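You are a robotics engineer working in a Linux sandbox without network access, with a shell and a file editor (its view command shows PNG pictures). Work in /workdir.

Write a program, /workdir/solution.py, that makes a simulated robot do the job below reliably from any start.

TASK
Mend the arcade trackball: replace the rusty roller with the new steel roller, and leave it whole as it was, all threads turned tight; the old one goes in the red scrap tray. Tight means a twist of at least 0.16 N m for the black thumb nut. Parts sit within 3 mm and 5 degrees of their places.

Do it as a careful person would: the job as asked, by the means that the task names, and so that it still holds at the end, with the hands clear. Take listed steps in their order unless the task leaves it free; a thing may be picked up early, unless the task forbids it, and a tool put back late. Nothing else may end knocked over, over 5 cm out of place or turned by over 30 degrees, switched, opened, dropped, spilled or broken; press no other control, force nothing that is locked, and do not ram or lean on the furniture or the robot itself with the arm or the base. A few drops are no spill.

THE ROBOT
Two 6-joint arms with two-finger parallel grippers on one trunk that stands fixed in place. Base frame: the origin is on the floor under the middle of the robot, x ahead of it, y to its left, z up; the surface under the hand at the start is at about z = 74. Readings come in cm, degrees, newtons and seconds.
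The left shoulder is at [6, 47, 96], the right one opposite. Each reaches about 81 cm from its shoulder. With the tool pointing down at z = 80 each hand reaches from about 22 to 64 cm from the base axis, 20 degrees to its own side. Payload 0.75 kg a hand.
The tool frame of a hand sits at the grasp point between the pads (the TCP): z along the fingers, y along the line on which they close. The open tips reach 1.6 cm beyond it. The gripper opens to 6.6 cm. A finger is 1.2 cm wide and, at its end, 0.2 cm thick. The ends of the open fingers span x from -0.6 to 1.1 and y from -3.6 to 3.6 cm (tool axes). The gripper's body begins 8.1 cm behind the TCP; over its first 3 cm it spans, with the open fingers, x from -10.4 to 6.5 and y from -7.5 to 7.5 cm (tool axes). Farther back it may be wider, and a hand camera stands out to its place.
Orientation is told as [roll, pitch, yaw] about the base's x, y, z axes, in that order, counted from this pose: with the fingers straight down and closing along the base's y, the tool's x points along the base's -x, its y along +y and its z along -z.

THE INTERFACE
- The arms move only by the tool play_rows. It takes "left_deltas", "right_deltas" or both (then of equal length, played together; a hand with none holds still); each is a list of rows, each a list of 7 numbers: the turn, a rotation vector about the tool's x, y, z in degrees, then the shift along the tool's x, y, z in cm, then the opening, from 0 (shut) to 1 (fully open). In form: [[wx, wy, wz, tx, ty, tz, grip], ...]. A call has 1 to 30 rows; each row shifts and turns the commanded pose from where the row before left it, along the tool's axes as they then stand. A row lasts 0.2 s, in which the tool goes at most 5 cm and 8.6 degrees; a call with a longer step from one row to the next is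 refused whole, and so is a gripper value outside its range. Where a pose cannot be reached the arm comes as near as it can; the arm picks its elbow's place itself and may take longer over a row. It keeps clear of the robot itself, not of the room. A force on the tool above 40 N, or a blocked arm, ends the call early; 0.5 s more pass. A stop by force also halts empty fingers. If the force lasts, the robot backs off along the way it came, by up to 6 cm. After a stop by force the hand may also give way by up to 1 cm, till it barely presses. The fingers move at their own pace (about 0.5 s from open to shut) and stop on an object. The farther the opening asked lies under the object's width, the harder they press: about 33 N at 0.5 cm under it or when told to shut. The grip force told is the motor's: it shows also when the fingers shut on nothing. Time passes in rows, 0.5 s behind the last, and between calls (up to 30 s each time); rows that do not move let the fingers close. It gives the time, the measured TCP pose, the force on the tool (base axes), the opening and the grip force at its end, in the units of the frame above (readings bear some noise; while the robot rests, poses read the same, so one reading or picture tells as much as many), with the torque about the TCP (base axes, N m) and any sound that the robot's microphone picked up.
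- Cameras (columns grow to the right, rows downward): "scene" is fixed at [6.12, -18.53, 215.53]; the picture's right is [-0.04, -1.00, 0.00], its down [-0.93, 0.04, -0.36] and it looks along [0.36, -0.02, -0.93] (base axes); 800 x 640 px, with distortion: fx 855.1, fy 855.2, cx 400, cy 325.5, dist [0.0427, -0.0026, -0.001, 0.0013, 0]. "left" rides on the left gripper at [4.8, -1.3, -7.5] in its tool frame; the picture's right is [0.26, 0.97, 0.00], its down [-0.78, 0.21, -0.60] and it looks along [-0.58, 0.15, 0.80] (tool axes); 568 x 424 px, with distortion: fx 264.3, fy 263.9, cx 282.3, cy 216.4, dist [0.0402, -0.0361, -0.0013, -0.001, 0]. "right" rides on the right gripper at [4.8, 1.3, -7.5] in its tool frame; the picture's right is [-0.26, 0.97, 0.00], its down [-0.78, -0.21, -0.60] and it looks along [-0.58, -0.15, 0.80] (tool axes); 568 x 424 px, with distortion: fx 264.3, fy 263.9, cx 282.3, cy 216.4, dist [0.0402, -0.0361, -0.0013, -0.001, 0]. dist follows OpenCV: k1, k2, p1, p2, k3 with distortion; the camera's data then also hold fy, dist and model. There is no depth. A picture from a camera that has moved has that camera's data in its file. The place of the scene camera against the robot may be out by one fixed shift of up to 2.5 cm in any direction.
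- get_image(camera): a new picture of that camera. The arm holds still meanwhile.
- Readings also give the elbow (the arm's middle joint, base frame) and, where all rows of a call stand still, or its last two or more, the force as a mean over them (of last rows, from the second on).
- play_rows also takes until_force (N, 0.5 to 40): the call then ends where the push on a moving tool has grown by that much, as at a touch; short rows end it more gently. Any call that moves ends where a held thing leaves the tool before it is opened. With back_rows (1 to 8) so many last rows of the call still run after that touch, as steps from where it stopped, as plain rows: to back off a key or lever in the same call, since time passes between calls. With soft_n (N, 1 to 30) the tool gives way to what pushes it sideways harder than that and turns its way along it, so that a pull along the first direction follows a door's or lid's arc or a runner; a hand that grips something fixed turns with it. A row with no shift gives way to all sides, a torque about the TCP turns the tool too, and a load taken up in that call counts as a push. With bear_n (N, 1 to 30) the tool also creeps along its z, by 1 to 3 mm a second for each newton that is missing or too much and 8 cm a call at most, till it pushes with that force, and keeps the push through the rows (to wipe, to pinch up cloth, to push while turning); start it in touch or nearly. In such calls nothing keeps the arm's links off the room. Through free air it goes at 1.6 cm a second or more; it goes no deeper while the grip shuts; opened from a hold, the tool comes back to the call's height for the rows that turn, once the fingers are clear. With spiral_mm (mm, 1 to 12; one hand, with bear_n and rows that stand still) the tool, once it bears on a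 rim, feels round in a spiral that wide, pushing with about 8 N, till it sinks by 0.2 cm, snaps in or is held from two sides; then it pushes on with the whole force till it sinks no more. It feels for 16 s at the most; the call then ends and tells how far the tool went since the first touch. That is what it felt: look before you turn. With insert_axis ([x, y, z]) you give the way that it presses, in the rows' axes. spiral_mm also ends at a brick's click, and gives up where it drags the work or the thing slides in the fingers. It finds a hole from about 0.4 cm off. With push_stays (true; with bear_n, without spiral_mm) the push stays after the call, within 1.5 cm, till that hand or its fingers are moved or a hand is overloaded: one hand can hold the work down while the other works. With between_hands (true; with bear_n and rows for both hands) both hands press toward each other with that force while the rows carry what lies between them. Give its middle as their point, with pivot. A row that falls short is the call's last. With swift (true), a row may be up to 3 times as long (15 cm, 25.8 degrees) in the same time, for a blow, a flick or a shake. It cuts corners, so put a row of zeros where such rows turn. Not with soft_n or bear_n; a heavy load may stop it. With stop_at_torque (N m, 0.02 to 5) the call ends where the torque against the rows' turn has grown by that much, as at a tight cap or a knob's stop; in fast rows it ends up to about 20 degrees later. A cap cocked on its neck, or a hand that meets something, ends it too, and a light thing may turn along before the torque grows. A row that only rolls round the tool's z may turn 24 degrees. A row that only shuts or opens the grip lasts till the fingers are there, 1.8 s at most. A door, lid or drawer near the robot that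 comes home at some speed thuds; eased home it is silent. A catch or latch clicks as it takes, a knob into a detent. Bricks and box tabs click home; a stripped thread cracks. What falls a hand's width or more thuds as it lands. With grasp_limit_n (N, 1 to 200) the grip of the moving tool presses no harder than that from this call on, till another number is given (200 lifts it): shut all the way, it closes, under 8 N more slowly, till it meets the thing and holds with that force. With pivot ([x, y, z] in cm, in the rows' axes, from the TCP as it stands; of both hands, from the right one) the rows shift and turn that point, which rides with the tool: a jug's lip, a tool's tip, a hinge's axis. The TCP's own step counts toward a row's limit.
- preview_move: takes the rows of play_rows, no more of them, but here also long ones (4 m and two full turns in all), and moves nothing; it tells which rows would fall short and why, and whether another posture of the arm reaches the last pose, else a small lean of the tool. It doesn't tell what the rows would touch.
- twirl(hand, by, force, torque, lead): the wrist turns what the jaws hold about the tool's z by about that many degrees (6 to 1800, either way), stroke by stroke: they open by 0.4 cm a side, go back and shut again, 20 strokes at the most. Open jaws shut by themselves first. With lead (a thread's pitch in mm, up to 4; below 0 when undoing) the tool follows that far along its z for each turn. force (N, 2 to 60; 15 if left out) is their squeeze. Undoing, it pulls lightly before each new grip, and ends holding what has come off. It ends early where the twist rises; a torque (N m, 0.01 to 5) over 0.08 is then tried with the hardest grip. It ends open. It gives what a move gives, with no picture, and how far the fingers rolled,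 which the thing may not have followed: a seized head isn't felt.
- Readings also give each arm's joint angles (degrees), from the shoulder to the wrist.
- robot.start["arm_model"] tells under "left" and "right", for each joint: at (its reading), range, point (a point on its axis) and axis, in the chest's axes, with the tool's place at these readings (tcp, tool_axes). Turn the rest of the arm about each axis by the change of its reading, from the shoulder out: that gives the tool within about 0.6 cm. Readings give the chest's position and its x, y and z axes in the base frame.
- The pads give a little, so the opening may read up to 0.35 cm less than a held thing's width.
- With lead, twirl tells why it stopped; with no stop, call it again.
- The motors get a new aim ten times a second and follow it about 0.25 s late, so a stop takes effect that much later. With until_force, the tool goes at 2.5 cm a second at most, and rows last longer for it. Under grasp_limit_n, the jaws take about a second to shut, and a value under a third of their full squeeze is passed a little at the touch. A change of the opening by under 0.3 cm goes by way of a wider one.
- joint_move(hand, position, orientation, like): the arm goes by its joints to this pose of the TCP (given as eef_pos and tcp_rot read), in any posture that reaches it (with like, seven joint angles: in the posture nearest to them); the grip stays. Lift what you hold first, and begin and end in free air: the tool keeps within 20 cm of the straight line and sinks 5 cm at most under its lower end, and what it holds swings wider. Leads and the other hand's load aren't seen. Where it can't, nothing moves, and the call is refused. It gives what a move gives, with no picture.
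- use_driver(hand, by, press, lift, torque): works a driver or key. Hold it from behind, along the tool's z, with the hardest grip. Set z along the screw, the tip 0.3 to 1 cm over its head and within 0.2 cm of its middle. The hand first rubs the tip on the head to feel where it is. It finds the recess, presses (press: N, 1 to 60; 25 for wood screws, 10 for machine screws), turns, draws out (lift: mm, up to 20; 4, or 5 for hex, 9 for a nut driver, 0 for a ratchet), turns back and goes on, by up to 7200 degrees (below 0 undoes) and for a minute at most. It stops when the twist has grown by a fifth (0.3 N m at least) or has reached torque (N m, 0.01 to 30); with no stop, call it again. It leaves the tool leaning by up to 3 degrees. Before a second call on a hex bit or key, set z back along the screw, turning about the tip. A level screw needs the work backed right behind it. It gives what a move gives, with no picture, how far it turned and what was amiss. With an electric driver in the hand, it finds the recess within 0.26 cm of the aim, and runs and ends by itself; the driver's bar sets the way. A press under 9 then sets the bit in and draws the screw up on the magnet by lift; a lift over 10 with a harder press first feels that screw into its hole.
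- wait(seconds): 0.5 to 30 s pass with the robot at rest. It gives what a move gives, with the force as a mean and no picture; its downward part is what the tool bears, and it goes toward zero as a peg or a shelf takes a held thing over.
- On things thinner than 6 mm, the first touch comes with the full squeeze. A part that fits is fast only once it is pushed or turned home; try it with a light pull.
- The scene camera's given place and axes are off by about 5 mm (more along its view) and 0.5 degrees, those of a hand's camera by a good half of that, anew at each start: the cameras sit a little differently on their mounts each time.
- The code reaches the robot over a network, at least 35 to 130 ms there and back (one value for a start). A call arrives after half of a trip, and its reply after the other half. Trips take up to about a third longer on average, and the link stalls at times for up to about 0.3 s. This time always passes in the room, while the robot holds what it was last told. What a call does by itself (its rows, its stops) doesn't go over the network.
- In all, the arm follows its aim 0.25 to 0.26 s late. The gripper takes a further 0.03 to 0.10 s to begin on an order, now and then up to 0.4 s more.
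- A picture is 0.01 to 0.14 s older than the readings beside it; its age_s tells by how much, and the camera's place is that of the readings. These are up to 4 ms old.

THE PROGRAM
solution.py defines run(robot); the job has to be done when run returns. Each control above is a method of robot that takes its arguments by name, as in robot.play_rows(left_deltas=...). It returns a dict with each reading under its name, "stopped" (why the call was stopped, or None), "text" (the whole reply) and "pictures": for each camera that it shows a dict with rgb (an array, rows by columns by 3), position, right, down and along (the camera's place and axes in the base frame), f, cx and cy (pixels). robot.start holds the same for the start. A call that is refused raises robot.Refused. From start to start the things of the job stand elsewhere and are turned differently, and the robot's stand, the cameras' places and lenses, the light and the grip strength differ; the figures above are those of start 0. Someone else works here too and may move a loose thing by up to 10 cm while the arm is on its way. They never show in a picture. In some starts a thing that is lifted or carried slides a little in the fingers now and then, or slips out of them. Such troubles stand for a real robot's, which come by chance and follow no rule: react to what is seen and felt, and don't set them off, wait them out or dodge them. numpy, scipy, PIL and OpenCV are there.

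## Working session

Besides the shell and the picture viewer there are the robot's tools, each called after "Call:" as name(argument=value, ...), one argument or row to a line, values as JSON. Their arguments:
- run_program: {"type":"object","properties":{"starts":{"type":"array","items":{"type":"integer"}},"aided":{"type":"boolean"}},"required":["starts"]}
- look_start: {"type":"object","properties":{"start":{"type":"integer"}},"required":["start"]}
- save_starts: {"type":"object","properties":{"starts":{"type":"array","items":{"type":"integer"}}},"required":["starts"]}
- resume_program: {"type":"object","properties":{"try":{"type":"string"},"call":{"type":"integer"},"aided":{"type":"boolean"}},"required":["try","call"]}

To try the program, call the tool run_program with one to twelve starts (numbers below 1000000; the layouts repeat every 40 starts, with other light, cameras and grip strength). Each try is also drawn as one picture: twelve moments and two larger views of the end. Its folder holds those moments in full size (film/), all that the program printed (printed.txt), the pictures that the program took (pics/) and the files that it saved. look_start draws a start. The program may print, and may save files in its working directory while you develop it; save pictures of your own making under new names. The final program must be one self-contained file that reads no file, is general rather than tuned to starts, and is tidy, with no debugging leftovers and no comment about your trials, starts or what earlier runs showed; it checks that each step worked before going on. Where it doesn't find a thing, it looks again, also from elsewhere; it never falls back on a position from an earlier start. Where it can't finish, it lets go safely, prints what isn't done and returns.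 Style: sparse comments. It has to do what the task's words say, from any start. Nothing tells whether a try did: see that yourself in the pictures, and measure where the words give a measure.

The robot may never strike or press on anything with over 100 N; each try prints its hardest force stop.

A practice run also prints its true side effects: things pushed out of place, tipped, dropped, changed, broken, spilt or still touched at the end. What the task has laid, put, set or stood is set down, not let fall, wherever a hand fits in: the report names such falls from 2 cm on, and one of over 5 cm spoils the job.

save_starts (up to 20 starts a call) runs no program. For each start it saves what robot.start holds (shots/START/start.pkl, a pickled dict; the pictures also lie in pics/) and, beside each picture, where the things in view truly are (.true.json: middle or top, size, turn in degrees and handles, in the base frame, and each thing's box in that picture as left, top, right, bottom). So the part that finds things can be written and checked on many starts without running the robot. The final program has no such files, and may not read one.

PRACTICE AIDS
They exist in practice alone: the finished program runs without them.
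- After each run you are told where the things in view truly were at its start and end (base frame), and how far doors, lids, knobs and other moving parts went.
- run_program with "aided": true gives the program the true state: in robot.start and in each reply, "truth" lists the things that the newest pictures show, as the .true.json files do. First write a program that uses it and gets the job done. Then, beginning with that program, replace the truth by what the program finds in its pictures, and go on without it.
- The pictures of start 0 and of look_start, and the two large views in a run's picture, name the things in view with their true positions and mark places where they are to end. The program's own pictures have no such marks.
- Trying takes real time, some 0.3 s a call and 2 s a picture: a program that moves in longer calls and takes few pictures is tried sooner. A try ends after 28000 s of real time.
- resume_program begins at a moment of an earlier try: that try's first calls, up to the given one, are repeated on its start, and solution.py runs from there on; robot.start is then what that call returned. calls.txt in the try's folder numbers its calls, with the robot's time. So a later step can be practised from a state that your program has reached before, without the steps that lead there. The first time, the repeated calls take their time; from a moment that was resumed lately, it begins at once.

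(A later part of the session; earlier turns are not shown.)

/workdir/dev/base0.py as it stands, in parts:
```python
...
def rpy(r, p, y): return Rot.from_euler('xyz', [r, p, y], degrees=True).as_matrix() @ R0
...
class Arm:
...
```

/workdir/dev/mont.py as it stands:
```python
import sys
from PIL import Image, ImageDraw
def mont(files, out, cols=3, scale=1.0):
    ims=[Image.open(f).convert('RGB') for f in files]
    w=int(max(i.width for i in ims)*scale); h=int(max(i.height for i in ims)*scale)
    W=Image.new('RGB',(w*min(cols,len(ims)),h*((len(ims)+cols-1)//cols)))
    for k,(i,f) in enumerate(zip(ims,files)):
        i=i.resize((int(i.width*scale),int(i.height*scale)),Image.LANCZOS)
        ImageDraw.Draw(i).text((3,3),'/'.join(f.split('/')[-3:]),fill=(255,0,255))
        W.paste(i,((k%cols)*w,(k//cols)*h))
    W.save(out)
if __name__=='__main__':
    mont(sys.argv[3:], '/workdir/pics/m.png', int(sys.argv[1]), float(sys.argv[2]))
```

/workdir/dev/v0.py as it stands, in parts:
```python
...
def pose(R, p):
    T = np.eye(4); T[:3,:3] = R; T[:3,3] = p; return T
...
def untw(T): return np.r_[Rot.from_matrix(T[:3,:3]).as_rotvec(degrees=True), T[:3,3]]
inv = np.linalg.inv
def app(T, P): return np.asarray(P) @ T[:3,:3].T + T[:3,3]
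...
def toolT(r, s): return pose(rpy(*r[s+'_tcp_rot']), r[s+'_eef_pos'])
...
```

```bash
cd /workdir/dev; cat > kin1.py <<'EOF'
from v0 import *
out=pickle.load(open('cov1.pkl','rb'))
J6=[0,1,3,4,5,6]
def fk(m,q):
    T=np.eye(4);ax=[];pt=[]
    for j in J6:
        a=np.array(m['axis'][j]);a=a/np.linalg.norm(a);p=np.array(m['point'][j])+[0,0,96]
        ax.append(T[:3,:3]@a);pt.append(app(T,p))
        R=Rot.from_rotvec(a*(q[j]-m['at'][j]),degrees=True).as_matrix();T=T@pose(R,p-R@p)
    return T@pose(np.array(m['tool_axes']).T,np.array(m['tcp'])+[0,0,96]),np.array(ax),np.array(pt)
for k in (1,2,5):
    O=[o for o in out if o['k']==k]
    A=[];Y=[];E=[];JJ=[];Q=[]
    for o in O:
        q=o['r']['right_joint angles'];T,ax,pt=fk(o['model']['right'],q)
        E.append(untw(inv(T)@toolT(o['r'],'right')))
        J=np.r_[ax.T,np.radians(np.cross(ax,T[:3,3]-pt)).T];JJ.append(J);Q.append(np.array(q)[J6])
        Y.append(np.r_[Rot.from_matrix(o['Tt'][:3,:3]@o['Tr'][:3,:3].T).as_rotvec(degrees=True),o['Tt'][:3,3]-o['Tr'][:3,3]])
        Rt=T[:3,:3];Z=np.zeros((3,3))
        A.append(np.c_[J,np.block([[Rt,Z],[Z,Rt]])])
    print('fk vs read',np.mean(E,0),np.std(E,0))
    A=np.array(A);Y=np.array(Y);W=np.array([1/.1]*3+[1/.03]*3)
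    ok=np.linalg.norm(Y-np.median(Y,0),axis=1)<1.8
    for npar in (6,12):
      for it in range(3):
        a=(A[ok][:,:,:npar]*W[:,None]).reshape(-1,npar);y=(Y[ok]*W).ravel()
        x=np.linalg.solve(a.T@a+np.diag(np.r_[[.1]*6,[10]*3,[50]*3][:npar]),a.T@y);r=Y-A[:,:,:npar]@x
        ok=np.linalg.norm(r,axis=1)<1
      print(k,ok.sum(),x,r[ok].std(0))
    if k==1:
        for i in np.where(ok)[0][:16]: print(np.linalg.solve(JJ[i],Y[i]),np.sign(Q[i]-Q[i-1]),Q[i])
EOF
python3 kin1.py
```

```text
fk vs read [ 0.008 -0.019 -0.014  0.001  0.004 -0.012] [0.045 0.053 0.049 0.023 0.026 0.035]
1 25 [ 0.995 -2.065  3.189 -0.194 -5.025  0.354] [0.147 0.16  0.117 0.16  0.219 0.121]
1 25 [ 0.909 -2.098  2.198 -0.184 -3.736  0.329  0.201 -0.542  0.003  0.095  0.07   0.55 ] [0.212 0.175 0.057 0.106 0.138 0.152]
[ 1.249 -1.843  2.803 -0.827 -4.904  1.111] [ 1.  1. -1. -1.  1.  1.] [51.1 38.  68.7 -3.2 60.3 55.7]
[ 0.923 -2.854  4.89  -0.015 -6.163  0.443] [-1.  1. -1.  1.  1. -1.] [ 47.1  44.9  53.   -2.6  81.9 -38.7]
[ 0.898 -2.476  3.822 -0.12  -5.525  0.194] [-1.  1. -1.  1.  1. -1.] [ 41.   31.7  68.3   2.   73.4 -60.7]
[ 0.887 -4.076  7.238  0.072 -7.244  0.479] [ 1.  1. -1. -1.  1.  1.] [ 44.7  47.6  41.   -3.2  94.6 -55.8]
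[ 1.41  -1.858  2.38  -0.713 -4.882  1.123] [-1. -1.  1.  1. -1. -1.] [ 44.3  14.5 102.    4.1  46.6 -22.1]
[ 1.029 -2.473  3.79  -0.177 -5.61   0.38 ] [ 1.  1. -1.  1.  1.  1.] [45.9 35.5 65.3  5.  77.   2.2]
[ 1.    -3.541  6.056 -0.219 -6.91   0.069] [-1.  1. -1.  1.  1. -1.] [44.4 44.5 47.   8.4 90.2  0.8]
[ 0.839 -2.315  3.488 -0.004 -5.529 -0.196] [-1. -1.  1.  1. -1. -1.] [ 35.   29.6  80.8  15.6  62.7 -53.5]
[ 0.752 -3.571  6.239 -0.026 -6.906 -0.391] [ 1.  1. -1. -1.  1. -1.] [ 37.6  45.   50.5  10.5  83.9 -59.8]
[ 0.924 -2.779  4.669 -0.052 -6.118  0.263] [ 1. -1.  1. -1. -1.  1.] [ 44.3  43.6  55.6   3.7  82.1 -30. ]
[ 1.074 -4.325  7.743 -0.183 -7.618  0.509] [ 1.  1. -1. -1.  1.  1.] [47.7 49.5 37.2  2.3 99.6 13.2]
[ 0.997 -2.19   3.163 -0.122 -5.454  0.035] [-1.  1. -1.  1.  1. -1.] [ 38.2  24.1  88.   16.5  55.7 -25.9]
[ 0.934 -3.52   6.159 -0.089 -6.969  0.182] [ 1.  1. -1. -1.  1.  1.] [46.7 49.5 45.3  3.8 88.5 12. ]
[ 1.128 -2.573  4.217 -0.56  -5.896  0.595] [ 1. -1.  1.  1. -1.  1.] [47.8 45.8 53.2  6.8 76.8 52.7]
[ 1.164 -1.947  2.797 -0.343 -5.358  0.456] [-1.  1. -1.  1.  1. -1.] [ 41.5  22.8  94.9  13.7  46.9 -26.2]
[ 1.014 -2.256  3.571 -0.173 -5.462  0.461] [ 1.  1. -1. -1.  1. -1.] [ 45.   33.5  71.1  -1.   68.2 -43.1]
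fk vs read [-0.001  0.004  0.005  0.    -0.005  0.001] [0.054 0.042 0.043 0.031 0.024 0.032]
2 33 [-0.509  0.378 -0.858  0.841  1.095  0.509] [0.08  0.152 0.077 0.053 0.052 0.047]
2 33 [-0.492  0.33  -0.798  0.809  1.133  0.527 -0.106 -0.135  0.005 -0.063 -0.003  0.02 ] [0.055 0.047 0.071 0.036 0.036 0.048]
fk vs read [-0.009  0.013 -0.008 -0.009 -0.008  0.003] [0.046 0.052 0.044 0.026 0.028 0.033]
5 24 [ 1.072 -0.276  0.589 -2.32  -0.913  0.595] [0.127 0.1   0.08  0.045 0.025 0.042]
5 24 [ 1.039 -0.218  0.376 -2.354 -0.665  0.578  0.045 -0.161  0.006 -0.032  0.045  0.061] [0.077 0.075 0.065 0.02  0.019 0.04 ]
```

```bash
cd /workdir/dev; cat > kin2.py <<'EOF'
exec(open('kin1.py').read().split('for k in (1,2,5):')[0])
for k in (1,2,5):
    O=[o for o in out if o['k']==k]
    A=[];Y=[];Q=[]
    for o in O:
        q=o['r']['right_joint angles'];T,ax,pt=fk(o['model']['right'],q)
        J=np.r_[ax.T,np.radians(np.cross(ax,T[:3,3]-pt)).T];Q.append(np.array(q)[J6])
        Y.append(np.r_[Rot.from_matrix(o['Tt'][:3,:3]@o['Tr'][:3,:3].T).as_rotvec(degrees=True),o['Tt'][:3,3]-o['Tr'][:3,3]])
        Rt=T[:3,:3];Z=np.zeros((3,3))
        com=[(pt[1]+pt[2])/2,(pt[2]+pt[4])/2,T[:3,3]-12*Rt[:,2]-1*Rt[:,0]];ms=[.8,.8,.8];first=[1,3,5]
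        tau=np.array([sum(m*np.dot(ax[j],np.cross(c-pt[j],[0,0,-.0981])) for c,m,f in zip(com,ms,first) if j<=f) for j in range(6)])
        sg=np.sign(Q[-1]-Q[-2]) if len(Q)>1 else np.zeros(6)
        A.append(dict(j=J,tool=np.block([[Rt,Z],[Z,Rt]]),bt=np.r_[Z,np.eye(3)],br=np.r_[np.eye(3),np.radians(np.cross(np.eye(3),T[:3,3]-pt[1])).T][:,:2],g=(J*tau)[:,1:5],sg=J*sg,gs=(J*np.tanh(tau/.05))[:,3:5]))
    Y=np.array(Y);W=np.array([1/.1]*3+[1/.03]*3)
    for keys in (['j','bt'],['j','tool'],['j','g'],['j','bt','g'],['j','bt','tool'],['j','bt','sg'],['j','bt','gs'],['j','bt','tool','g','sg']):
      ok=np.linalg.norm(Y-np.median(Y,0),axis=1)<1.8
      AA=np.array([np.hstack([a[x] for x in keys]) for a in A])
      for it in range(3):
        a=(AA[ok]*W[:,None]).reshape(-1,AA.shape[2]);y=(Y[ok]*W).ravel()
        x=np.linalg.solve(a.T@a+np.eye(a.shape[1])*.1,a.T@y);r=Y-AA@x
        ok=np.linalg.norm(r,axis=1)<(1 if it==0 else .6)
      print(k,keys,ok.sum(),r[ok].std(0),'\n      ',x.round(2))
EOF
python3 kin2.py
```

```text
1 ['j', 'bt'] 25 [0.115 0.097 0.067 0.02  0.022 0.029] 
       [-0.26  0.03 -0.45 -0.16 -3.76 -0.79 -1.59  0.06  0.03]
1 ['j', 'tool'] 24 [0.188 0.165 0.061 0.098 0.123 0.145] 
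       [ 0.85 -1.96  2.06 -0.16 -3.75  0.14  0.23 -0.53  0.14  0.12  0.14  0.49]
1 ['j', 'g'] 15 [0.251 0.166 0.153 0.045 0.107 0.055] 
       [ 1.   -2.68 -0.87 -0.16 -4.84  0.34  0.06  1.22  0.52 -3.96]
1 ['j', 'bt', 'g'] 25 [0.112 0.095 0.067 0.021 0.023 0.028] 
       [-0.25  0.1  -0.65 -0.16 -3.8  -0.79 -1.59  0.06  0.06 -0.01  0.07 -0.12 -0.15]
1 ['j', 'bt', 'tool'] 25 [0.046 0.047 0.061 0.02  0.018 0.028] 
       [-0.18  0.2  -0.6  -0.2  -3.59 -0.35 -1.51  0.04  0.02  0.02 -0.23 -0.35  0.02  0.03 -0.09]
1 ['j', 'bt', 'sg'] 25 [0.118 0.092 0.065 0.02  0.019 0.024] 
       [-0.25 -0.02 -0.41 -0.15 -3.76 -0.78 -1.58  0.07  0.01  0.    0.01 -0.01 -0.02  0.01  0.02]
1 ['j', 'bt', 'gs'] 25 [0.109 0.095 0.067 0.02  0.024 0.029] 
       [-0.25  0.04 -0.43 -0.17 -3.77 -0.78 -1.58  0.05  0.04 -0.03 -0.02]
1 ['j', 'bt', 'tool', 'g', 'sg'] 25 [0.052 0.039 0.055 0.02  0.015 0.023] 
       [-0.19  0.25  0.06 -0.17 -3.66 -0.36 -1.51  0.04  0.15  0.03 -0.26 -0.36  0.    0.02 -0.01 -0.01 -0.16  0.45 -0.07  0.    0.01 -0.01 -0.01  0.01  0.02]
2 ['j', 'bt'] 33 [0.077 0.147 0.08  0.03  0.029 0.044] 
       [-0.46 -0.3  -0.28  0.84  1.22  0.56  0.21  0.13 -0.32]
2 ['j', 'tool'] 33 [0.055 0.047 0.071 0.036 0.036 0.048] 
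       [-0.49  0.33 -0.8   0.81  1.13  0.27 -0.11 -0.14  0.27 -0.06 -0.    0.02]
2 ['j', 'g'] 33 [0.12  0.087 0.094 0.026 0.037 0.036] 
       [-0.51  0.53  1.07  0.85  1.1   0.5  -0.02 -0.56 -1.07 -0.22]
2 ['j', 'bt', 'g'] 33 [0.076 0.093 0.084 0.017 0.029 0.037] 
       [-0.38 -0.57  1.51  0.85  1.22  0.63  0.25  0.06 -0.31  0.04 -0.52 -0.67 -0.59]
2 ['j', 'bt', 'tool'] 33 [0.051 0.043 0.07  0.015 0.017 0.042] 
       [-0.46 -0.13 -0.24  0.81  1.09  0.28  0.18  0.12 -0.09 -0.11 -0.16  0.28 -0.04 -0.    0.07]
2 ['j', 'bt', 'sg'] 33 [0.08  0.142 0.08  0.029 0.028 0.039] 
       [-0.45 -0.17 -0.35  0.85  1.16  0.57  0.19  0.09 -0.24 -0.02 -0.01  0.01  0.   -0.   -0.  ]
2 ['j', 'bt', 'gs'] 33 [0.075 0.096 0.086 0.019 0.027 0.043] 
       [-0.39 -0.22 -0.21  0.84  1.09  0.62  0.24  0.07 -0.23 -0.1  -0.08]
2 ['j', 'bt', 'tool', 'g', 'sg'] 33 [0.041 0.04  0.069 0.016 0.019 0.033] 
       [-0.44 -0.44  0.93  0.83  1.15  0.29  0.19  0.11 -0.12 -0.08 -0.17  0.29 -0.04 -0.01  0.08  0.03 -0.35  0.06  0.04  0.   -0.02  0.   -0.01  0.01  0.02]
5 ['j', 'bt'] 24 [0.078 0.121 0.07  0.021 0.023 0.038] 
       [ 0.54 -0.03 -0.08 -2.32 -0.46  0.12 -0.42  0.3  -0.11]
5 ['j', 'tool'] 24 [0.077 0.075 0.065 0.02  0.019 0.04 ] 
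       [ 1.04 -0.22  0.37 -2.35 -0.66  0.29  0.05 -0.16  0.29 -0.03  0.05  0.06]
5 ['j', 'g'] 24 [0.099 0.071 0.092 0.029 0.031 0.026] 
       [ 1.08 -0.87 -0.3  -2.39 -0.91  0.6   0.07  0.27 -0.64 -1.03]
5 ['j', 'bt', 'g'] 24 [0.068 0.072 0.07  0.02  0.018 0.026] 
       [ 0.61 -0.29 -0.77 -2.39 -0.57  0.17 -0.41  0.24 -0.03  0.04  0.2  -0.67 -0.25]
5 ['j', 'bt', 'tool'] 24 [0.055 0.047 0.064 0.017 0.02  0.029] 
       [ 0.64  0.33 -0.25 -2.38 -0.59  0.1  -0.44  0.16  0.18 -0.01 -0.15  0.1  -0.05  0.01  0.05]
5 ['j', 'bt', 'sg'] 24 [0.077 0.105 0.074 0.021 0.021 0.029] 
       [ 0.59 -0.12 -0.07 -2.34 -0.38  0.18 -0.38  0.28 -0.19  0.01  0.03  0.    0.05 -0.03 -0.01]
5 ['j', 'bt', 'gs'] 24 [0.072 0.062 0.071 0.022 0.019 0.032] 
       [ 0.56  0.24 -0.25 -2.36 -0.56  0.12 -0.48  0.24  0.05 -0.12 -0.  ]
5 ['j', 'bt', 'tool', 'g', 'sg'] 24 [0.055 0.031 0.066 0.015 0.015 0.025] 
       [ 0.67 -0.31 -1.27 -2.42 -0.54  0.13 -0.35  0.21 -0.06 -0.05 -0.12  0.13 -0.03  0.01 -0.02  0.04  0.36 -0.34 -0.14  0.    0.01  0.   -0.01 -0.01  0.01]
```

```bash
cd /workdir/dev
cat > kin3.py <<'EOF'
exec(open('kin1.py').read().split('for k in (1,2,5):')[0])
M=pickle.load(open('mount.pkl','rb'))
for k in (1,2,5):
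    O=[o for o in out if o['k']==k]
    Q=[];L=[];TT=[];MM=[];CR=[]
    for o in O:
        w=o['w'];q=w['right_joint angles'];T,ax,pt=fk(o['model']['right'],q)
        J=np.r_[ax.T,np.radians(np.cross(ax,T[:3,3]-pt)).T];Q.append(np.array(q)[J6])
        Tm=toolT(w,'right')
        e=np.r_[Rot.from_matrix(o['cR']@Tm[:3,:3].T).as_rotvec(degrees=True),o['cp']-Tm[:3,3]]
        L.append(np.linalg.solve(J,e))
        TT.append(ax@np.array(w['right_wrist_torque'])+np.cross(ax,T[:3,3]-pt)@np.array(w['right_contact_force'])/100)
        MM.append(untw(inv(toolT(o['r'],'right'))@o['Tr'])); CR.append(untw(inv(toolT(o['r'],'right'))@Tm))
    L=np.array(L);S=np.sign(np.diff(Q,axis=0));TT=np.array(TT)
    print(k,'M',np.mean(MM,0),np.std(MM,0),'creep',np.std(CR,0))
    for j in range(6):
        p,m=L[1:][S[:,j]>0,j],L[1:][S[:,j]<0,j]; c=np.polyfit(L[:,j],TT[:,j],1)
        print(j,'pos %.2f+-%.2f neg %.2f+-%.2f'%(p.mean(),p.std(),m.mean(),m.std()),'half band %.2f'%((p.mean()-m.mean())/2),'K',c,np.std(TT[:,j]-np.polyval(c,L[:,j])).round(2))
EOF
python3 kin3.py
```

```text
1 M [-0.125 -0.072  0.033 -0.025  0.065  0.093] [0.056 0.114 0.041 0.073 0.034 0.022] creep [0.029 0.031 0.033 0.014 0.013 0.012]
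0 pos 0.15+-0.15 neg -0.07+-0.11 half band 0.11 K [-0.72   0.049] 0.26
1 pos 0.05+-0.34 neg -1.53+-0.84 half band 0.79 K [0.301 0.745] 0.36
2 pos 0.70+-0.70 neg 0.53+-0.74 half band 0.08 K [-0.325  0.675] 1.55
3 pos -0.11+-0.19 neg -0.28+-0.20 half band 0.08 K [0.065 0.016] 0.09
4 pos -0.28+-0.50 neg -0.19+-0.31 half band -0.04 K [-0.164  0.267] 1.26
5 pos 0.53+-0.22 neg 0.16+-0.30 half band 0.18 K [-0.02   0.008] 0.02
2 M [-0.02  -0.005 -0.076  0.049  0.013 -0.02 ] [0.032 0.049 0.035 0.031 0.048 0.019] creep [0.05  0.035 0.033 0.016 0.016 0.007]
0 pos 0.04+-0.06 neg -0.18+-0.08 half band 0.11 K [-0.468 -0.093] 0.35
1 pos 0.34+-0.20 neg -0.93+-1.04 half band 0.64 K [0.38  0.578] 0.43
2 pos 0.42+-0.36 neg -0.16+-0.42 half band 0.29 K [-2.248  0.638] 1.34
3 pos 0.33+-0.19 neg 0.29+-0.14 half band 0.02 K [-0.081  0.017] 0.12
4 pos -0.14+-0.32 neg -0.24+-0.33 half band 0.05 K [0.688 0.426] 1.27
5 pos 0.20+-0.17 neg -0.31+-0.17 half band 0.25 K [-0.042 -0.002] 0.02
5 M [ 0.002 -0.075  0.029 -0.029 -0.043  0.025] [0.064 0.044 0.036 0.039 0.052 0.02 ] creep [0.04  0.031 0.036 0.013 0.013 0.013]
0 pos 0.04+-0.08 neg -0.19+-0.12 half band 0.12 K [-1.72  -0.169] 0.41
1 pos 0.35+-0.37 neg -1.06+-0.97 half band 0.71 K [0.258 0.591] 0.42
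2 pos 0.31+-0.48 neg -0.07+-0.49 half band 0.19 K [-1.651  0.704] 1.39
3 pos -0.01+-0.12 neg 0.16+-0.20 half band -0.08 K [ 0.031 -0.02 ] 0.12
4 pos -0.03+-0.31 neg -0.31+-0.30 half band 0.14 K [1.932 0.724] 0.99
5 pos 0.12+-0.17 neg -0.27+-0.20 half band 0.20 K [-0.038 -0.007] 0.02
```

```bash
cd /workdir/dev; cat >> kin3.py <<'EOF'
np.set_printoptions(precision=2)
for i,o in enumerate(O[1:25],1):
    print((o['cp']-np.array(o['w']['right_eef_pos'])),'dq',(Q[i]-Q[i-1]).round(0),'lag',L[i],'tau',TT[i][:5])
EOF
python3 kin3.py | tail -24
```

```text
[ 0.17 -0.18  1.34] dq [ -9. -12.  22.  11. -17. -33.] lag [-0.19 -1.72  0.33 -0.22 -0.09  0.03] tau [-0.17  0.29 -1.23  0.07 -0.94]
[ 0.02  0.01 -0.41] dq [ 18.  12. -27. -24.  26.  60.] lag [-0.05  0.35  0.16  0.11 -0.32  0.03] tau [-0.06  0.73  1.83  0.04  1.3 ]
[0.06 0.06 1.24] dq [  3. -14.  33.  -4. -35.  24.] lag [ 0.02 -1.79  0.74 -0.2  -0.75  0.34] tau [ 0.24  0.24 -1.54  0.02 -1.04]
[0.09 0.15 1.22] dq [ 4. -2.  3. -5. -2. 34.] lag [-0.07 -1.6   0.37  0.16 -0.51 -0.21] tau [-0.18  0.31 -1.41 -0.16 -0.93]
[ 0.31 -0.09  1.1 ] dq [-13.  -4.  10.  32. -14. -46.] lag [-0.25 -1.46  0.36 -0.06 -0.49 -0.1 ] tau [-0.16  0.73 -0.97  0.01 -0.67]
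[-0.01 -0.09 -0.19] dq [  6.  28. -56. -17.  50.  46.] lag [-0.03 -0.1   0.56 -0.07 -0.37  0.2 ] tau [0.13 1.07 2.15 0.09 1.63]
[ 0.25 -0.09  1.44] dq [-11. -14.  26.  10. -14. -80.] lag [-0.27 -1.63  0.08  0.05  0.07 -0.27] tau [-0.2   0.45 -0.9  -0.04 -1.01]
[ 0.11  0.14 -0.23] dq [ -8.   6. -17.   7.  14. -29.] lag [ 0.11  0.63 -0.72 -0.09  0.17 -0.04] tau [ 0.37  0.61  1.89 -0.18  1.45]
[-0.05  0.26 -0.56] dq [ 31. -13.  33. -38. -37. 135.] lag [ 0.14  0.96 -0.59  0.18  0.02  0.19] tau [-0.63  0.25  1.59  0.05  0.94]
[-0.21 -0.03 -0.3 ] dq [  3.  24. -45.  -2.  36.  16.] lag [ 0.13 -0.    0.54  0.13 -0.18  0.41] tau [-0.85  0.68  1.84  0.04  1.63]
[-0.06 -0.03 -0.53] dq [ -26.  -16.   20.   29.  -11. -158.] lag [ 0.    0.44  0.23  0.02 -0.15 -0.17] tau [ 0.03  0.28  0.91 -0.07  0.65]
[-0.16  0.06 -0.29] dq [ 17.  10. -18. -12.  17. 113.] lag [ 0.09  0.09  0.38  0.24 -0.25  0.26] tau [ 0.08 -0.04  0.13  0.01  0.25]
[0.01 0.4  0.69] dq [  3. -37.  65.  -5. -51.  -2.] lag [ 0.17 -0.56 -0.45  0.36 -0.13 -0.1 ] tau [-0.33 -0.02 -1.95 -0.2  -1.07]
[ 0.07  0.19 -0.47] dq [  2.  28. -35.  -9.  17.  32.] lag [-0.05  1.   -0.97  0.4   0.4  -0.03] tau [-0.67  0.81  1.83 -0.05  1.04]
[ 0.15 -0.14 -0.33] dq [ -16.    5.  -18.   20.   22. -125.] lag [-0.24  0.6  -0.48  0.06  0.4  -0.39] tau [0.61 0.51 2.01 0.22 1.55]
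[-0.03  0.12  1.44] dq [ 10.  -7.  21.  -8. -23.  99.] lag [ 0.06 -1.79  0.45  0.11 -0.12  0.21] tau [-0.53 -0.44 -1.87 -0.25 -1.14]
[ 0.23 -0.21 -0.25] dq [-24.  -1.  -7.  28.  20. -99.] lag [-0.27  0.58 -0.56 -0.21  0.41 -0.4 ] tau [ 0.32  0.63  1.93 -0.22  1.23]
[-0.04  0.04 -0.43] dq [ 25.  18. -34. -27.  18. 105.] lag [-0.01  0.83 -0.75  0.19  0.49  0.24] tau [-0.51  1.44  2.37 -0.07  1.91]
[-0.02 -0.17  0.16] dq [-11.   0.   2.  12.   6. -56.] lag [-0.13 -0.52  0.69  0.05 -0.14 -0.26] tau [ 0.04  0.96  1.23 -0.09  0.77]
[ 0.07 -0.19  0.73] dq [ -7.   0.   7.   8. -14. -50.] lag [-0.2  -1.44  1.34  0.02 -0.71 -0.31] tau [-0.66 -0.86 -1.61 -0.09 -1.2 ]
[-0.13  0.04 -0.42] dq [ 14.   3.  -8. -14.   5. 110.] lag [ 0.08  0.1   0.62  0.13 -0.52  0.22] tau [-0.24  1.05  2.23 -0.08  1.95]
[-0.    0.1   1.26] dq [  2. -28.  60.  -9. -56. -13.] lag [ 0.02 -1.76  0.68  0.1  -0.58 -0.1 ] tau [-0.26  0.01 -1.57 -0.06 -0.82]
[ 0.17 -0.14 -0.49] dq [  0.  15. -35.   7.  31.  31.] lag [-0.28  0.43  0.16  0.16 -0.37  0.23] tau [0.46 0.61 1.63 0.12 1.11]
[ 0.14 -0.17 -0.5 ] dq [ -1.   5. -16.   5.  22. -16.] lag [-0.27  0.4   0.21  0.12 -0.16 -0.37] tau [0.46 0.93 2.17 0.05 1.73]
```

```bash
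cd /workdir; python3 dev/mont.py 7 0.42 $(for i in $(seq 0 39); do echo shots/$i/pics/000_right.png; done)
```

```text
(no output)
```

View /workdir/pics/m.png

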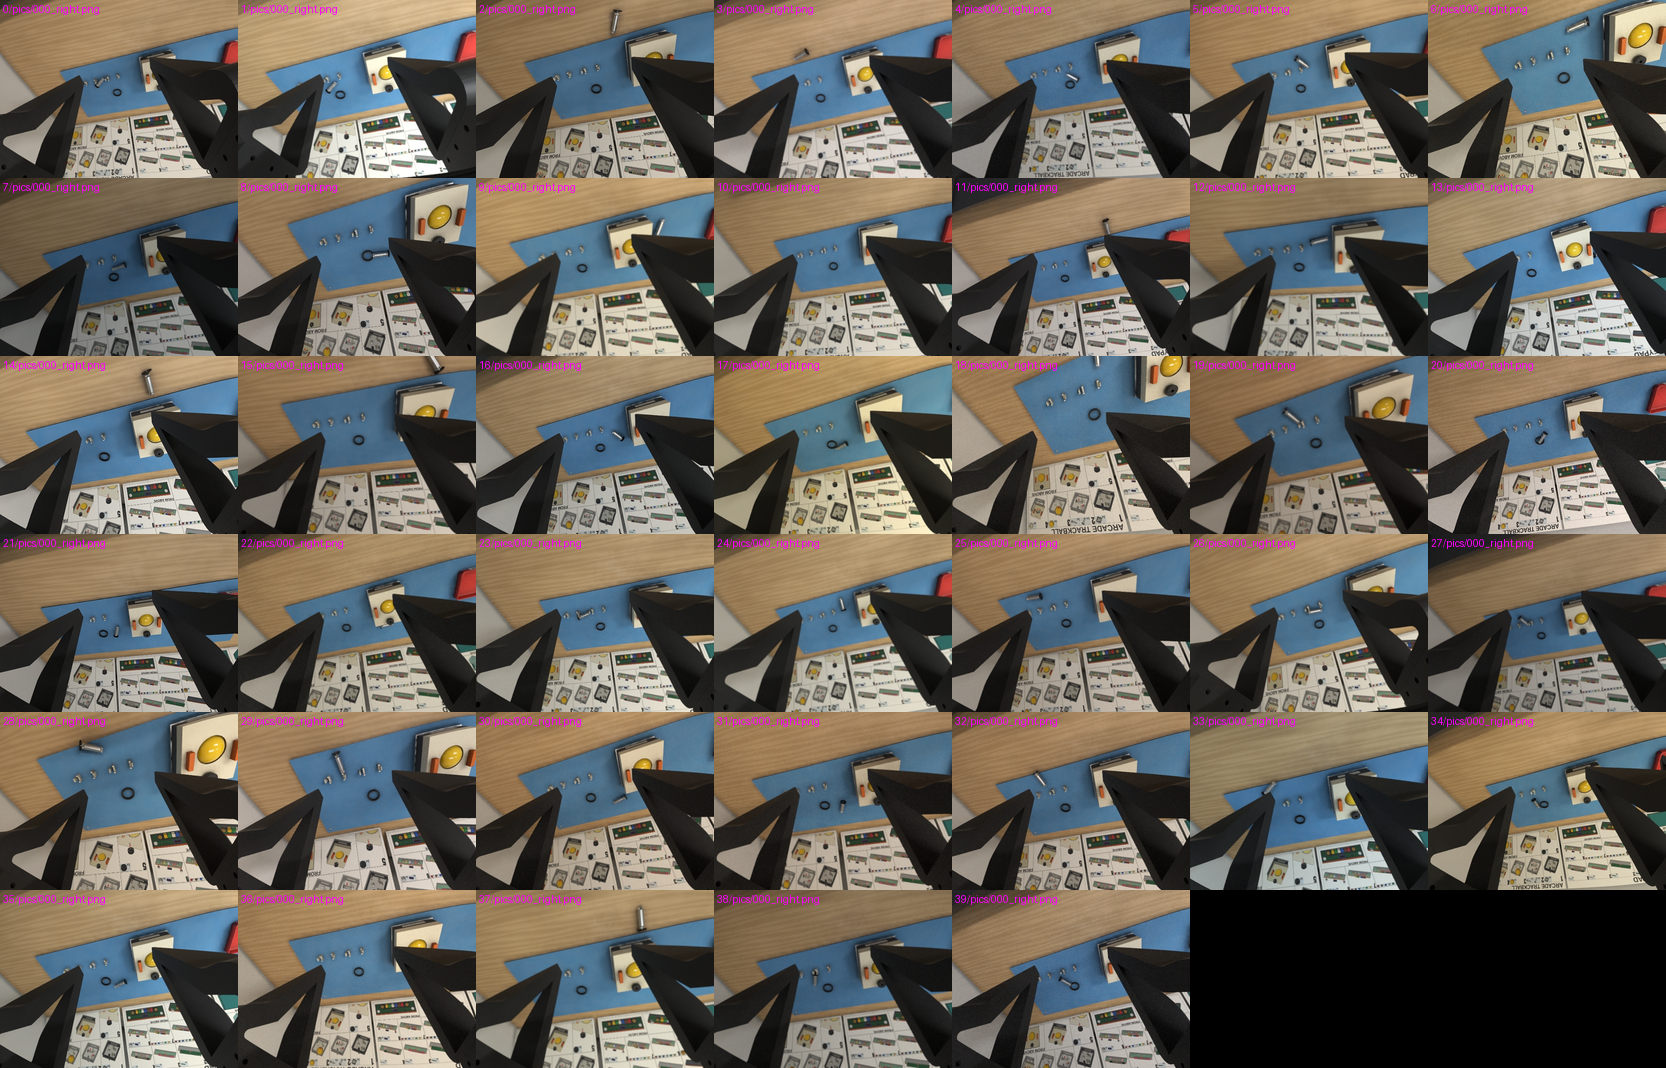

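```bash
cd /workdir; cat > dev/e3.py <<'EOF'
def lean(yaw, l): return Rot.from_euler('z', yaw, degrees=True).as_matrix() @ rpy(0, -l, 0)
def run(robot):
    A, B = Arm(robot, 'right'), Arm(robot, 'left')
    D = []
    def go(tag, *a, **k):
        A.go(*a, **k); D.append((tag, A.cp, A.cR, A.r))
    for P, R in (([50, -8, 88], lean(42, 15)), ([36, -30, 80], lean(30, 0))):
        go('big', np.array(P) + [0, 0, 4], R, tail=3)
        go('big', P, R, tail=3)
        for ax in (2, 0, 1):
            for sg, n in ((-1, 5), (1, 16), (-1, 11)):
                for i in range(n): go(f'ax{ax}', A.cp + np.eye(3)[ax] * sg * .2)
        for i in range(3):
            A.r = robot.wait(seconds=10); D.append(('wait', A.cp, A.cR, A.r))
    go('shut', A.cp, g=0)
    for f in (3, 6, 12):
        go('touch', A.cp + [0, 0, -7], step=.3, until_force=f); print(A.r['text'])
        for i in range(2): go('zero', A.cp)
        A.cp, A.cR = A.p, A.R
        go('up', A.cp + [0, 0, 6], tail=3)
        go('down', A.cp + [0, 0, -2], tail=3)
    go('down', A.cp + [0, 0, -3.5], tail=3)
    go('bear', A.cp, tail=10, bear_n=3); print(A.r['text'])
    go('zero', A.cp, tail=3)
    A.cp, A.cR = A.p, A.R
    go('up', A.cp + [0, 0, 6], tail=3)
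    go('down', A.cp + [0, 0, -2], tail=3)
    pickle.dump((robot.start['arm_model'], D), open('log.pkl', 'wb'))
EOF
cat dev/base0.py dev/e3.py > solution.py; sed -i 's/        s.show(.go.)/        pass/' solution.py
```

```text
(no output)
```

Call:
run_program(
  starts=[1],
  aided=true,
)

```text
start 1: the program ran to its end; ended at 260 s after 223 calls; force stops 0; side effects: none; picture: runs/005_start1/film.png
truly, at the start (base frame, cm): new steel roller middle [49.8, -24.1, 75.7], turned -57.0 degrees; large yellow ball middle [46.0, -4.0, 79.6], turned -90.0 degrees; cream trackball cover middle [46.8, -4.0, 80.7], turned -90.0 degrees; black thumb nut middle [51.6, -4.0, 82.0], turned -90.0 degrees; red scrap tray top [47.5, 27.0, 75.2], turned -90.0 degrees; arcade trackball housing middle [46.9, -4.0, 78.3], turned -90.0 degrees; blue work board middle [53.5, -4.0, 75.4], turned -90.0 degrees; red scrap tray middle [47.5, 27.0, 76.0], turned -90.0 degrees
truly, at the end (base frame, cm): new steel roller middle [49.8, -24.1, 75.7], turned -57.0 degrees; large yellow ball middle [46.0, -4.0, 79.6], turned -90.0 degrees; cream trackball cover middle [46.8, -4.0, 80.7], turned -90.0 degrees; black thumb nut middle [51.6, -4.0, 82.0], turned -90.0 degrees; red scrap tray top [47.5, 27.0, 75.2], turned -90.0 degrees; arcade trackball housing middle [46.9, -4.0, 78.3], turned -90.0 degrees; blue work board middle [53.5, -4.0, 75.4], turned -90.0 degrees; red scrap tray middle [47.5, 27.0, 76.0], turned -90.0 degrees
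0.04]
left_width: 6.61
left_grasp_force: 0.0
left_joint angles: [51.4, 14.5, 0.0, 71.3, 0.1, 94.8, 51.4]
left_elbow: [14.3, 36.6, 123.58]
right_eef_pos: [36.24, -29.56, 75.6]
right_tcp_rot: [0.4, -0.6, 30.1]
right_contact_force: [0.1, -0.3, 4.7]
right_wrist_torque: [0.04, -0.09, -0.02]
right_width: 0.0
right_grasp_force: 25.6
right_joint angles: [29.7, 25.2, 0.0, 121.3, 0.8, 33.0, -1.1]
right_elbow: [21.8, -38.0, 120.6]
right joints allow a turn about the tool's z of: [170.0, -170.0]
chest position: [-0.02, 0.01, 96.01]
chest axes: [[1.0, 0.0, 0.0001], [0.0, 1.0, -0.0001], [-0.0001, 0.0001, 1.0]]
stopped in row 18 (right hand): the force on the tool changed by as much as was asked; the commanded pose now lies on the row's line, as far along as the tool got
time: 246.7
left_eef_pos: [32.77, 13.39, 105.74]
left_tcp_rot: [0.4, 0.5, 0.0]
left_contact_force: [-0.6, 0.1, -0.3]
left_wrist_torque: [-0.02, 0.04, 0.0]
left_width: 6.61
left_grasp_force: 0.1
left_joint angles: [51.4, 14.5, 0.0, 71.3, 0.1, 94.8, 51.3]
left_elbow: [14.3, 36.6, 123.58]
right_eef_pos: [36.33, -29.51, 75.62]
right_tcp_rot: [0.4, -0.9, 30.1]
right_contact_force: [-1.1, 0.3, 2.2]
right_wrist_torque: [0.06, -0.09, 0.04]
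right_width: 0.0
right_grasp_force: 25.5
right_joint angles: [29.8, 25.2, 0.0, 121.3, 0.7, 32.6, -0.9]
right_elbow: [21.79, -37.99, 120.6]
right joints allow a turn about the tool's z of: [170.0, -170.0]
chest position: [-0.01, 0.01, 96.01]
chest axes: [[1.0, 0.0, 0.0], [0.0, 1.0, -0.0001], [0.0, 0.0001, 1.0]]
stopped in row 19 (right hand): the force on the tool changed by as much as was asked; the commanded pose now lies on the row's line, as far along as the tool got
time: 255.6
left_eef_pos: [32.77, 13.39, 105.74]
left_tcp_rot: [0.4, 0.5, 0.0]
left_contact_force: [-0.4, 1.0, 0.0]
left_mean force: [0.12, 0.1, 0.19]
left_wrist_torque: [-0.02, 0.01, -0.02]
left_width: 6.61
left_grasp_force: 0.1
left_joint angles: [51.4, 14.5, 0.0, 71.3, 0.1, 94.8, 51.3]
left_elbow: [14.3, 36.6, 123.58]
right_eef_pos: [36.66, -29.34, 75.62]
right_tcp_rot: [0.3, -1.9, 30.0]
right_contact_force: [-2.0, -4.5, 12.5]
right_mean force: [0.09, -0.54, 3.51]
right_wrist_torque: [-0.18, 0.22, 0.0]
right_width: 0.0
right_grasp_force: 25.9
right_joint angles: [29.8, 25.2, 0.0, 121.3, 0.6, 31.7, -0.7]
right_elbow: [21.79, -38.0, 120.59]
right joints allow a turn about the tool's z of: [170.0, -170.0]
chest position: [-0.03, 0.0, 96.01]
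chest axes: [[1.0, 0.0, 0.0002], [0.0, 1.0, 0.0], [-0.0002, 0.0, 1.0]]
```

```bash
cd /workdir/dev; cat > a3.py <<'EOF'
from v0 import *
m,D=pickle.load(open('../runs/005_start1/log.pkl','rb'))
np.set_printoptions(precision=2)
img=np.full((900,1400,3),255,'uint8')
S=[d for d in D if d[0][:2] in('ax','wa')]
for i,(tag,cp,cR,r) in enumerate(S):
    P=np.array([50,-8,88]) if i<len(S)/2 else np.array([36,-30,80])
    for a in range(3):
        cv2.circle(img,(5+i*7,int(200+a*290-(cp-P)[a]*70)),2,(0,0,0),-1)
        cv2.circle(img,(5+i*7,int(200+a*290-(np.array(r['right_eef_pos'])-P)[a]*70)),2,(0,0,255),-1)
        cv2.circle(img,(5+i*7,int(200+a*290-r['right_contact_force'][a]*7)),1,(0,160,0),-1)
cv2.imwrite('../pics/m.png',img)
for tag,cp,cR,r in D[-22:]: print(tag,cp,r['right_eef_pos'],r['right_tcp_rot'],r['right_contact_force'],r.get('right_mean force'),(r['stopped'] or '')[:50])
EOF
python3 a3.py
```

```text
wait [ 36. -30.  80.] [35.88, -29.86, 79.86] [0.3, 0.0, 29.7] [1.0, 0.8, -0.4] [0.74, 0.51, -0.87] 
shut [ 36. -30.  80.] [35.86, -29.82, 79.86] [0.6, 0.0, 30.2] [1.2, 1.3, -0.3] [0.83, 0.39, -0.78] 
touch [ 36. -30.  73.] [36.25, -29.65, 75.6] [0.5, -0.8, 30.1] [0.6, -0.3, 5.0] None stopped in row 19 (right hand): the force on the t
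zero [ 36. -30.  73.] [36.25, -29.65, 75.6] [0.5, -0.8, 30.1] [2.4, 1.0, 0.2] [0.9, 0.56, 1.51] 
zero [ 36. -30.  73.] [36.24, -29.65, 75.6] [0.5, -0.7, 30.1] [2.8, 0.8, 0.3] [1.79, 0.57, -0.18] 
up [ 36.24 -29.65  81.6 ] [35.31, -29.97, 80.65] [0.5, 1.5, 30.2] [-0.6, 0.7, -3.1] [0.2, -0.26, -3.47] 
down [ 36.24 -29.65  79.6 ] [36.03, -29.57, 80.01] [0.5, -0.7, 30.1] [0.5, 0.5, 1.2] [-0.34, -0.47, 1.89] 
touch [ 36.24 -29.65  72.6 ] [36.24, -29.56, 75.6] [0.4, -0.6, 30.1] [0.1, -0.3, 4.7] None stopped in row 18 (right hand): the force on the t
zero [ 36.24 -29.65  72.6 ] [36.24, -29.57, 75.6] [0.4, -0.6, 30.1] [4.8, 2.5, 1.1] [2.01, 0.41, 1.57] 
zero [ 36.24 -29.65  72.6 ] [36.23, -29.57, 75.6] [0.4, -0.6, 30.1] [3.6, 1.0, 1.1] [3.32, 1.2, 0.58] 
up [ 36.23 -29.57  81.6 ] [35.62, -29.87, 80.68] [0.5, 1.2, 30.1] [0.5, -1.2, -4.1] [-0.19, -0.35, -3.08] 
down [ 36.23 -29.57  79.6 ] [36.39, -29.48, 80.09] [0.4, -1.1, 30.0] [-0.1, 0.5, 2.3] [-0.06, 0.48, 2.31] 
touch [ 36.23 -29.57  72.6 ] [36.33, -29.51, 75.62] [0.4, -0.9, 30.1] [-1.1, 0.3, 2.2] None stopped in row 19 (right hand): the force on the t
zero [ 36.23 -29.57  72.6 ] [36.31, -29.51, 75.62] [0.4, -0.8, 30.1] [-0.5, 0.1, -0.3] [-0.76, -0.27, 0.54] 
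zero [ 36.23 -29.57  72.6 ] [36.32, -29.51, 75.63] [0.4, -0.8, 30.1] [-1.7, -0.8, -1.1] [-1.28, -0.5, 0.09] 
up [ 36.32 -29.51  81.63] [35.84, -29.68, 80.88] [0.4, 0.4, 30.1] [-0.3, -0.6, -3.1] [-0.09, -0.47, -3.18] 
down [ 36.32 -29.51  79.63] [36.6, -29.34, 80.08] [0.4, -1.8, 30.0] [0.1, 1.0, 2.3] [0.33, 0.34, 1.95] 
down [ 36.32 -29.51  76.13] [36.69, -29.27, 76.78] [0.3, -1.9, 30.0] [0.7, 0.4, 2.0] [1.2, 0.36, 2.07] 
bear [ 36.32 -29.51  76.13] [36.66, -29.34, 75.62] [0.3, -1.9, 30.0] [-2.0, -4.5, 12.5] [0.09, -0.54, 3.51] 
zero [ 36.32 -29.51  76.13] [36.66, -29.34, 75.61] [0.3, -1.9, 30.0] [-1.7, -3.1, 15.5] [-2.11, -2.98, 14.65] 
up [ 36.66 -29.34  81.61] [35.86, -29.8, 79.83] [0.4, 0.4, 30.1] [0.5, -0.4, -3.7] [-0.2, 0.27, -3.2] 
down [ 36.66 -29.34  79.61] [36.64, -29.45, 79.37] [0.4, -1.9, 30.1] [0.7, 0.9, 1.9] [0.38, 0.79, 2.0] 
```

View /workdir/pics/m.png

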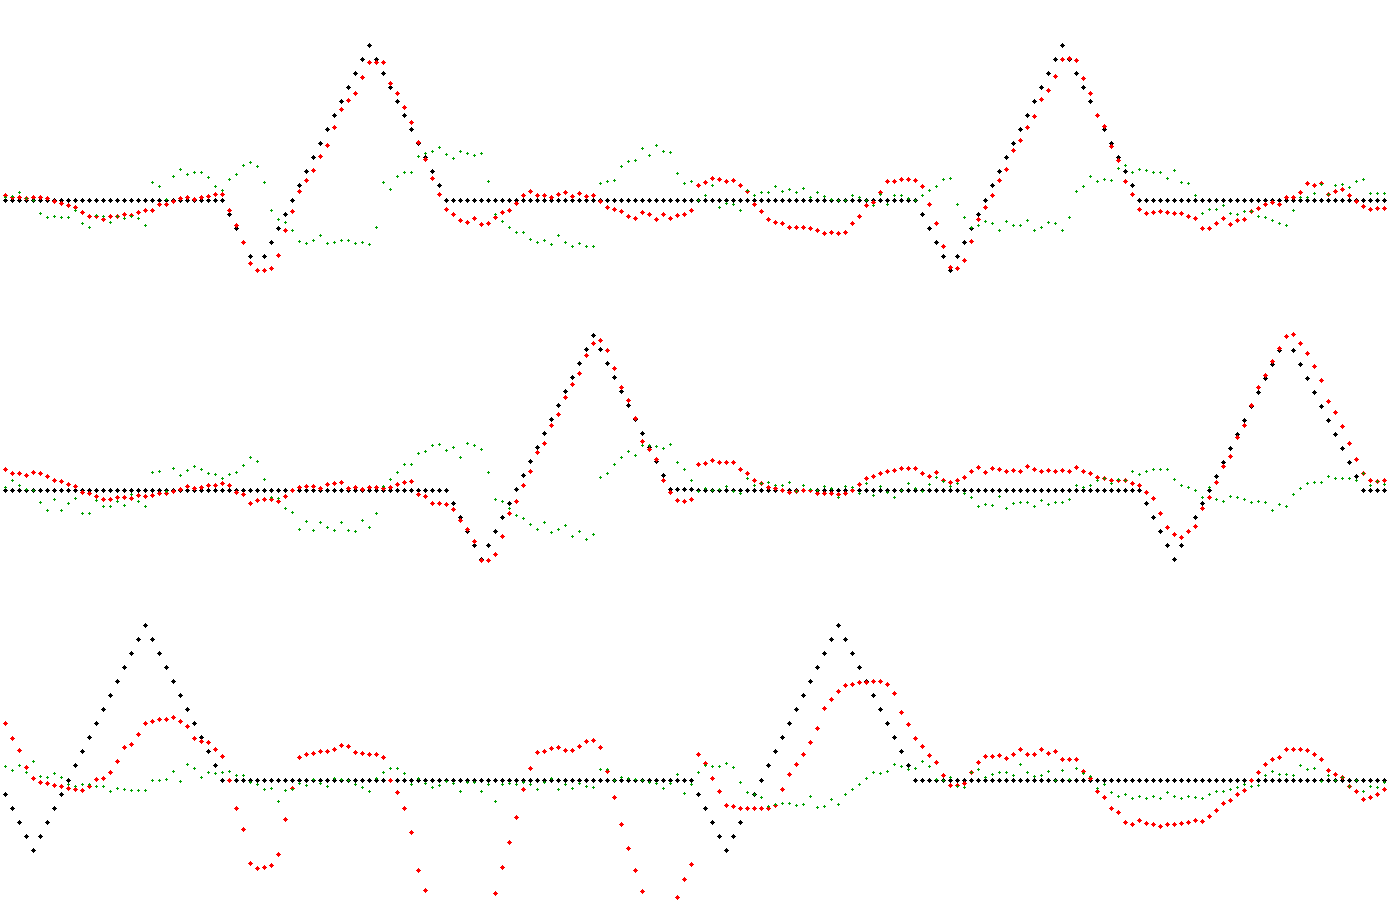

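```bash
cd /workdir/dev; cat >> v0.py <<'EOF'
J6=[0,1,3,4,5,6]
def fk(m,q):
    T=np.eye(4);ax=[];pt=[]
    for j,v in zip(J6,q):
        a=np.array(m['axis'][j]);a=a/np.linalg.norm(a);p=np.array(m['point'][j])+[0,0,96]
        ax.append(T[:3,:3]@a);pt.append(app(T,p))
        R=cv2.Rodrigues(a*np.radians(v-m['at'][j]))[0];T=T@pose(R,p-R@p)
    T=T@pose(Rot.from_matrix(np.array(m['tool_axes']).T).as_matrix(),np.array(m['tcp'])+[0,0,96]);ax=np.array(ax);pt=np.array(pt)
    return T,np.r_[ax.T,np.radians(np.cross(ax,T[:3,3]-pt)).T],ax,pt
def ik(m,G,q):
    q=np.array(q,float)
    for _ in range(8):
        T,J=fk(m,q)[:2]; q=q+np.linalg.solve(J,np.r_[Rot.from_matrix(G[:3,:3]@T[:3,:3].T).as_rotvec(degrees=True),G[:3,3]-T[:3,3]])
    return q
EOF
cat > a4.py <<'EOF'
from v0 import *
m,D=pickle.load(open('../runs/005_start1/log.pkl','rb'));m=m['right']
img=np.full((900,1400,3),255,'uint8')
S=[d for d in D if d[0][:2] in('ax','wa')]
for a in range(6): cv2.line(img,(0,70+a*150),(1400,70+a*150),(200,200,200))
for i,(tag,cp,cR,r) in enumerate(S):
    q=np.array(r['right_joint angles'])[J6]; qm=ik(m,toolT(r,'right'),q); qc=ik(m,pose(cR,cp),q)
    if i in (0,len(S)//2): q0=qm
    for a in range(6):
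        cv2.circle(img,(5+i*7,int(70+a*150-(qm-q0)[a]*10)),1,(0,0,0),-1)
        cv2.circle(img,(5+i*7,int(70+a*150-(qc-qm)[a]*50)),2,(0,0,255),-1)
cv2.imwrite('../pics/m.png',img)
out=pickle.load(open('cov1.pkl','rb'));np.set_printoptions(precision=2)
for k in (1,2,5):
    O=[o for o in out if o['k']==k];m=O[0]['model']['right']
    Q=np.array([ik(m,toolT(o['r'],'right'),np.array(o['r']['right_joint angles'])[J6]) for o in O])
    L=np.array([ik(m,pose(o['cR'],o['cp']),q) for o,q in zip(O,Q)])-Q;S=np.diff(Q,axis=0)
    print(k,' | '.join('%.2f~%.2f %.2f~%.2f'%(p.mean(),p.std(),n.mean(),n.std()) for p,n in [(L[1:][S[:,j]>3,j],L[1:][S[:,j]<-3,j]) for j in range(6)]))
EOF
python3 a4.py
```

```text
1 0.20~0.13 -0.08~0.11 | 0.13~0.35 -1.89~0.51 | 0.66~0.63 0.48~0.72 | -0.13~0.19 -0.27~0.19 | -0.20~0.46 -0.15~0.32 | 0.54~0.23 0.18~0.30
2 0.05~0.07 -0.19~0.08 | 0.34~0.24 -1.24~0.84 | 0.43~0.34 -0.12~0.44 | 0.33~0.19 0.31~0.14 | -0.16~0.30 -0.18~0.30 | 0.18~0.18 -0.31~0.16
5 0.04~0.08 -0.19~0.12 | 0.46~0.31 -1.09~0.99 | 0.27~0.52 -0.14~0.52 | -0.01~0.12 0.15~0.21 | -0.01~0.31 -0.30~0.32 | 0.14~0.19 -0.28~0.20
```

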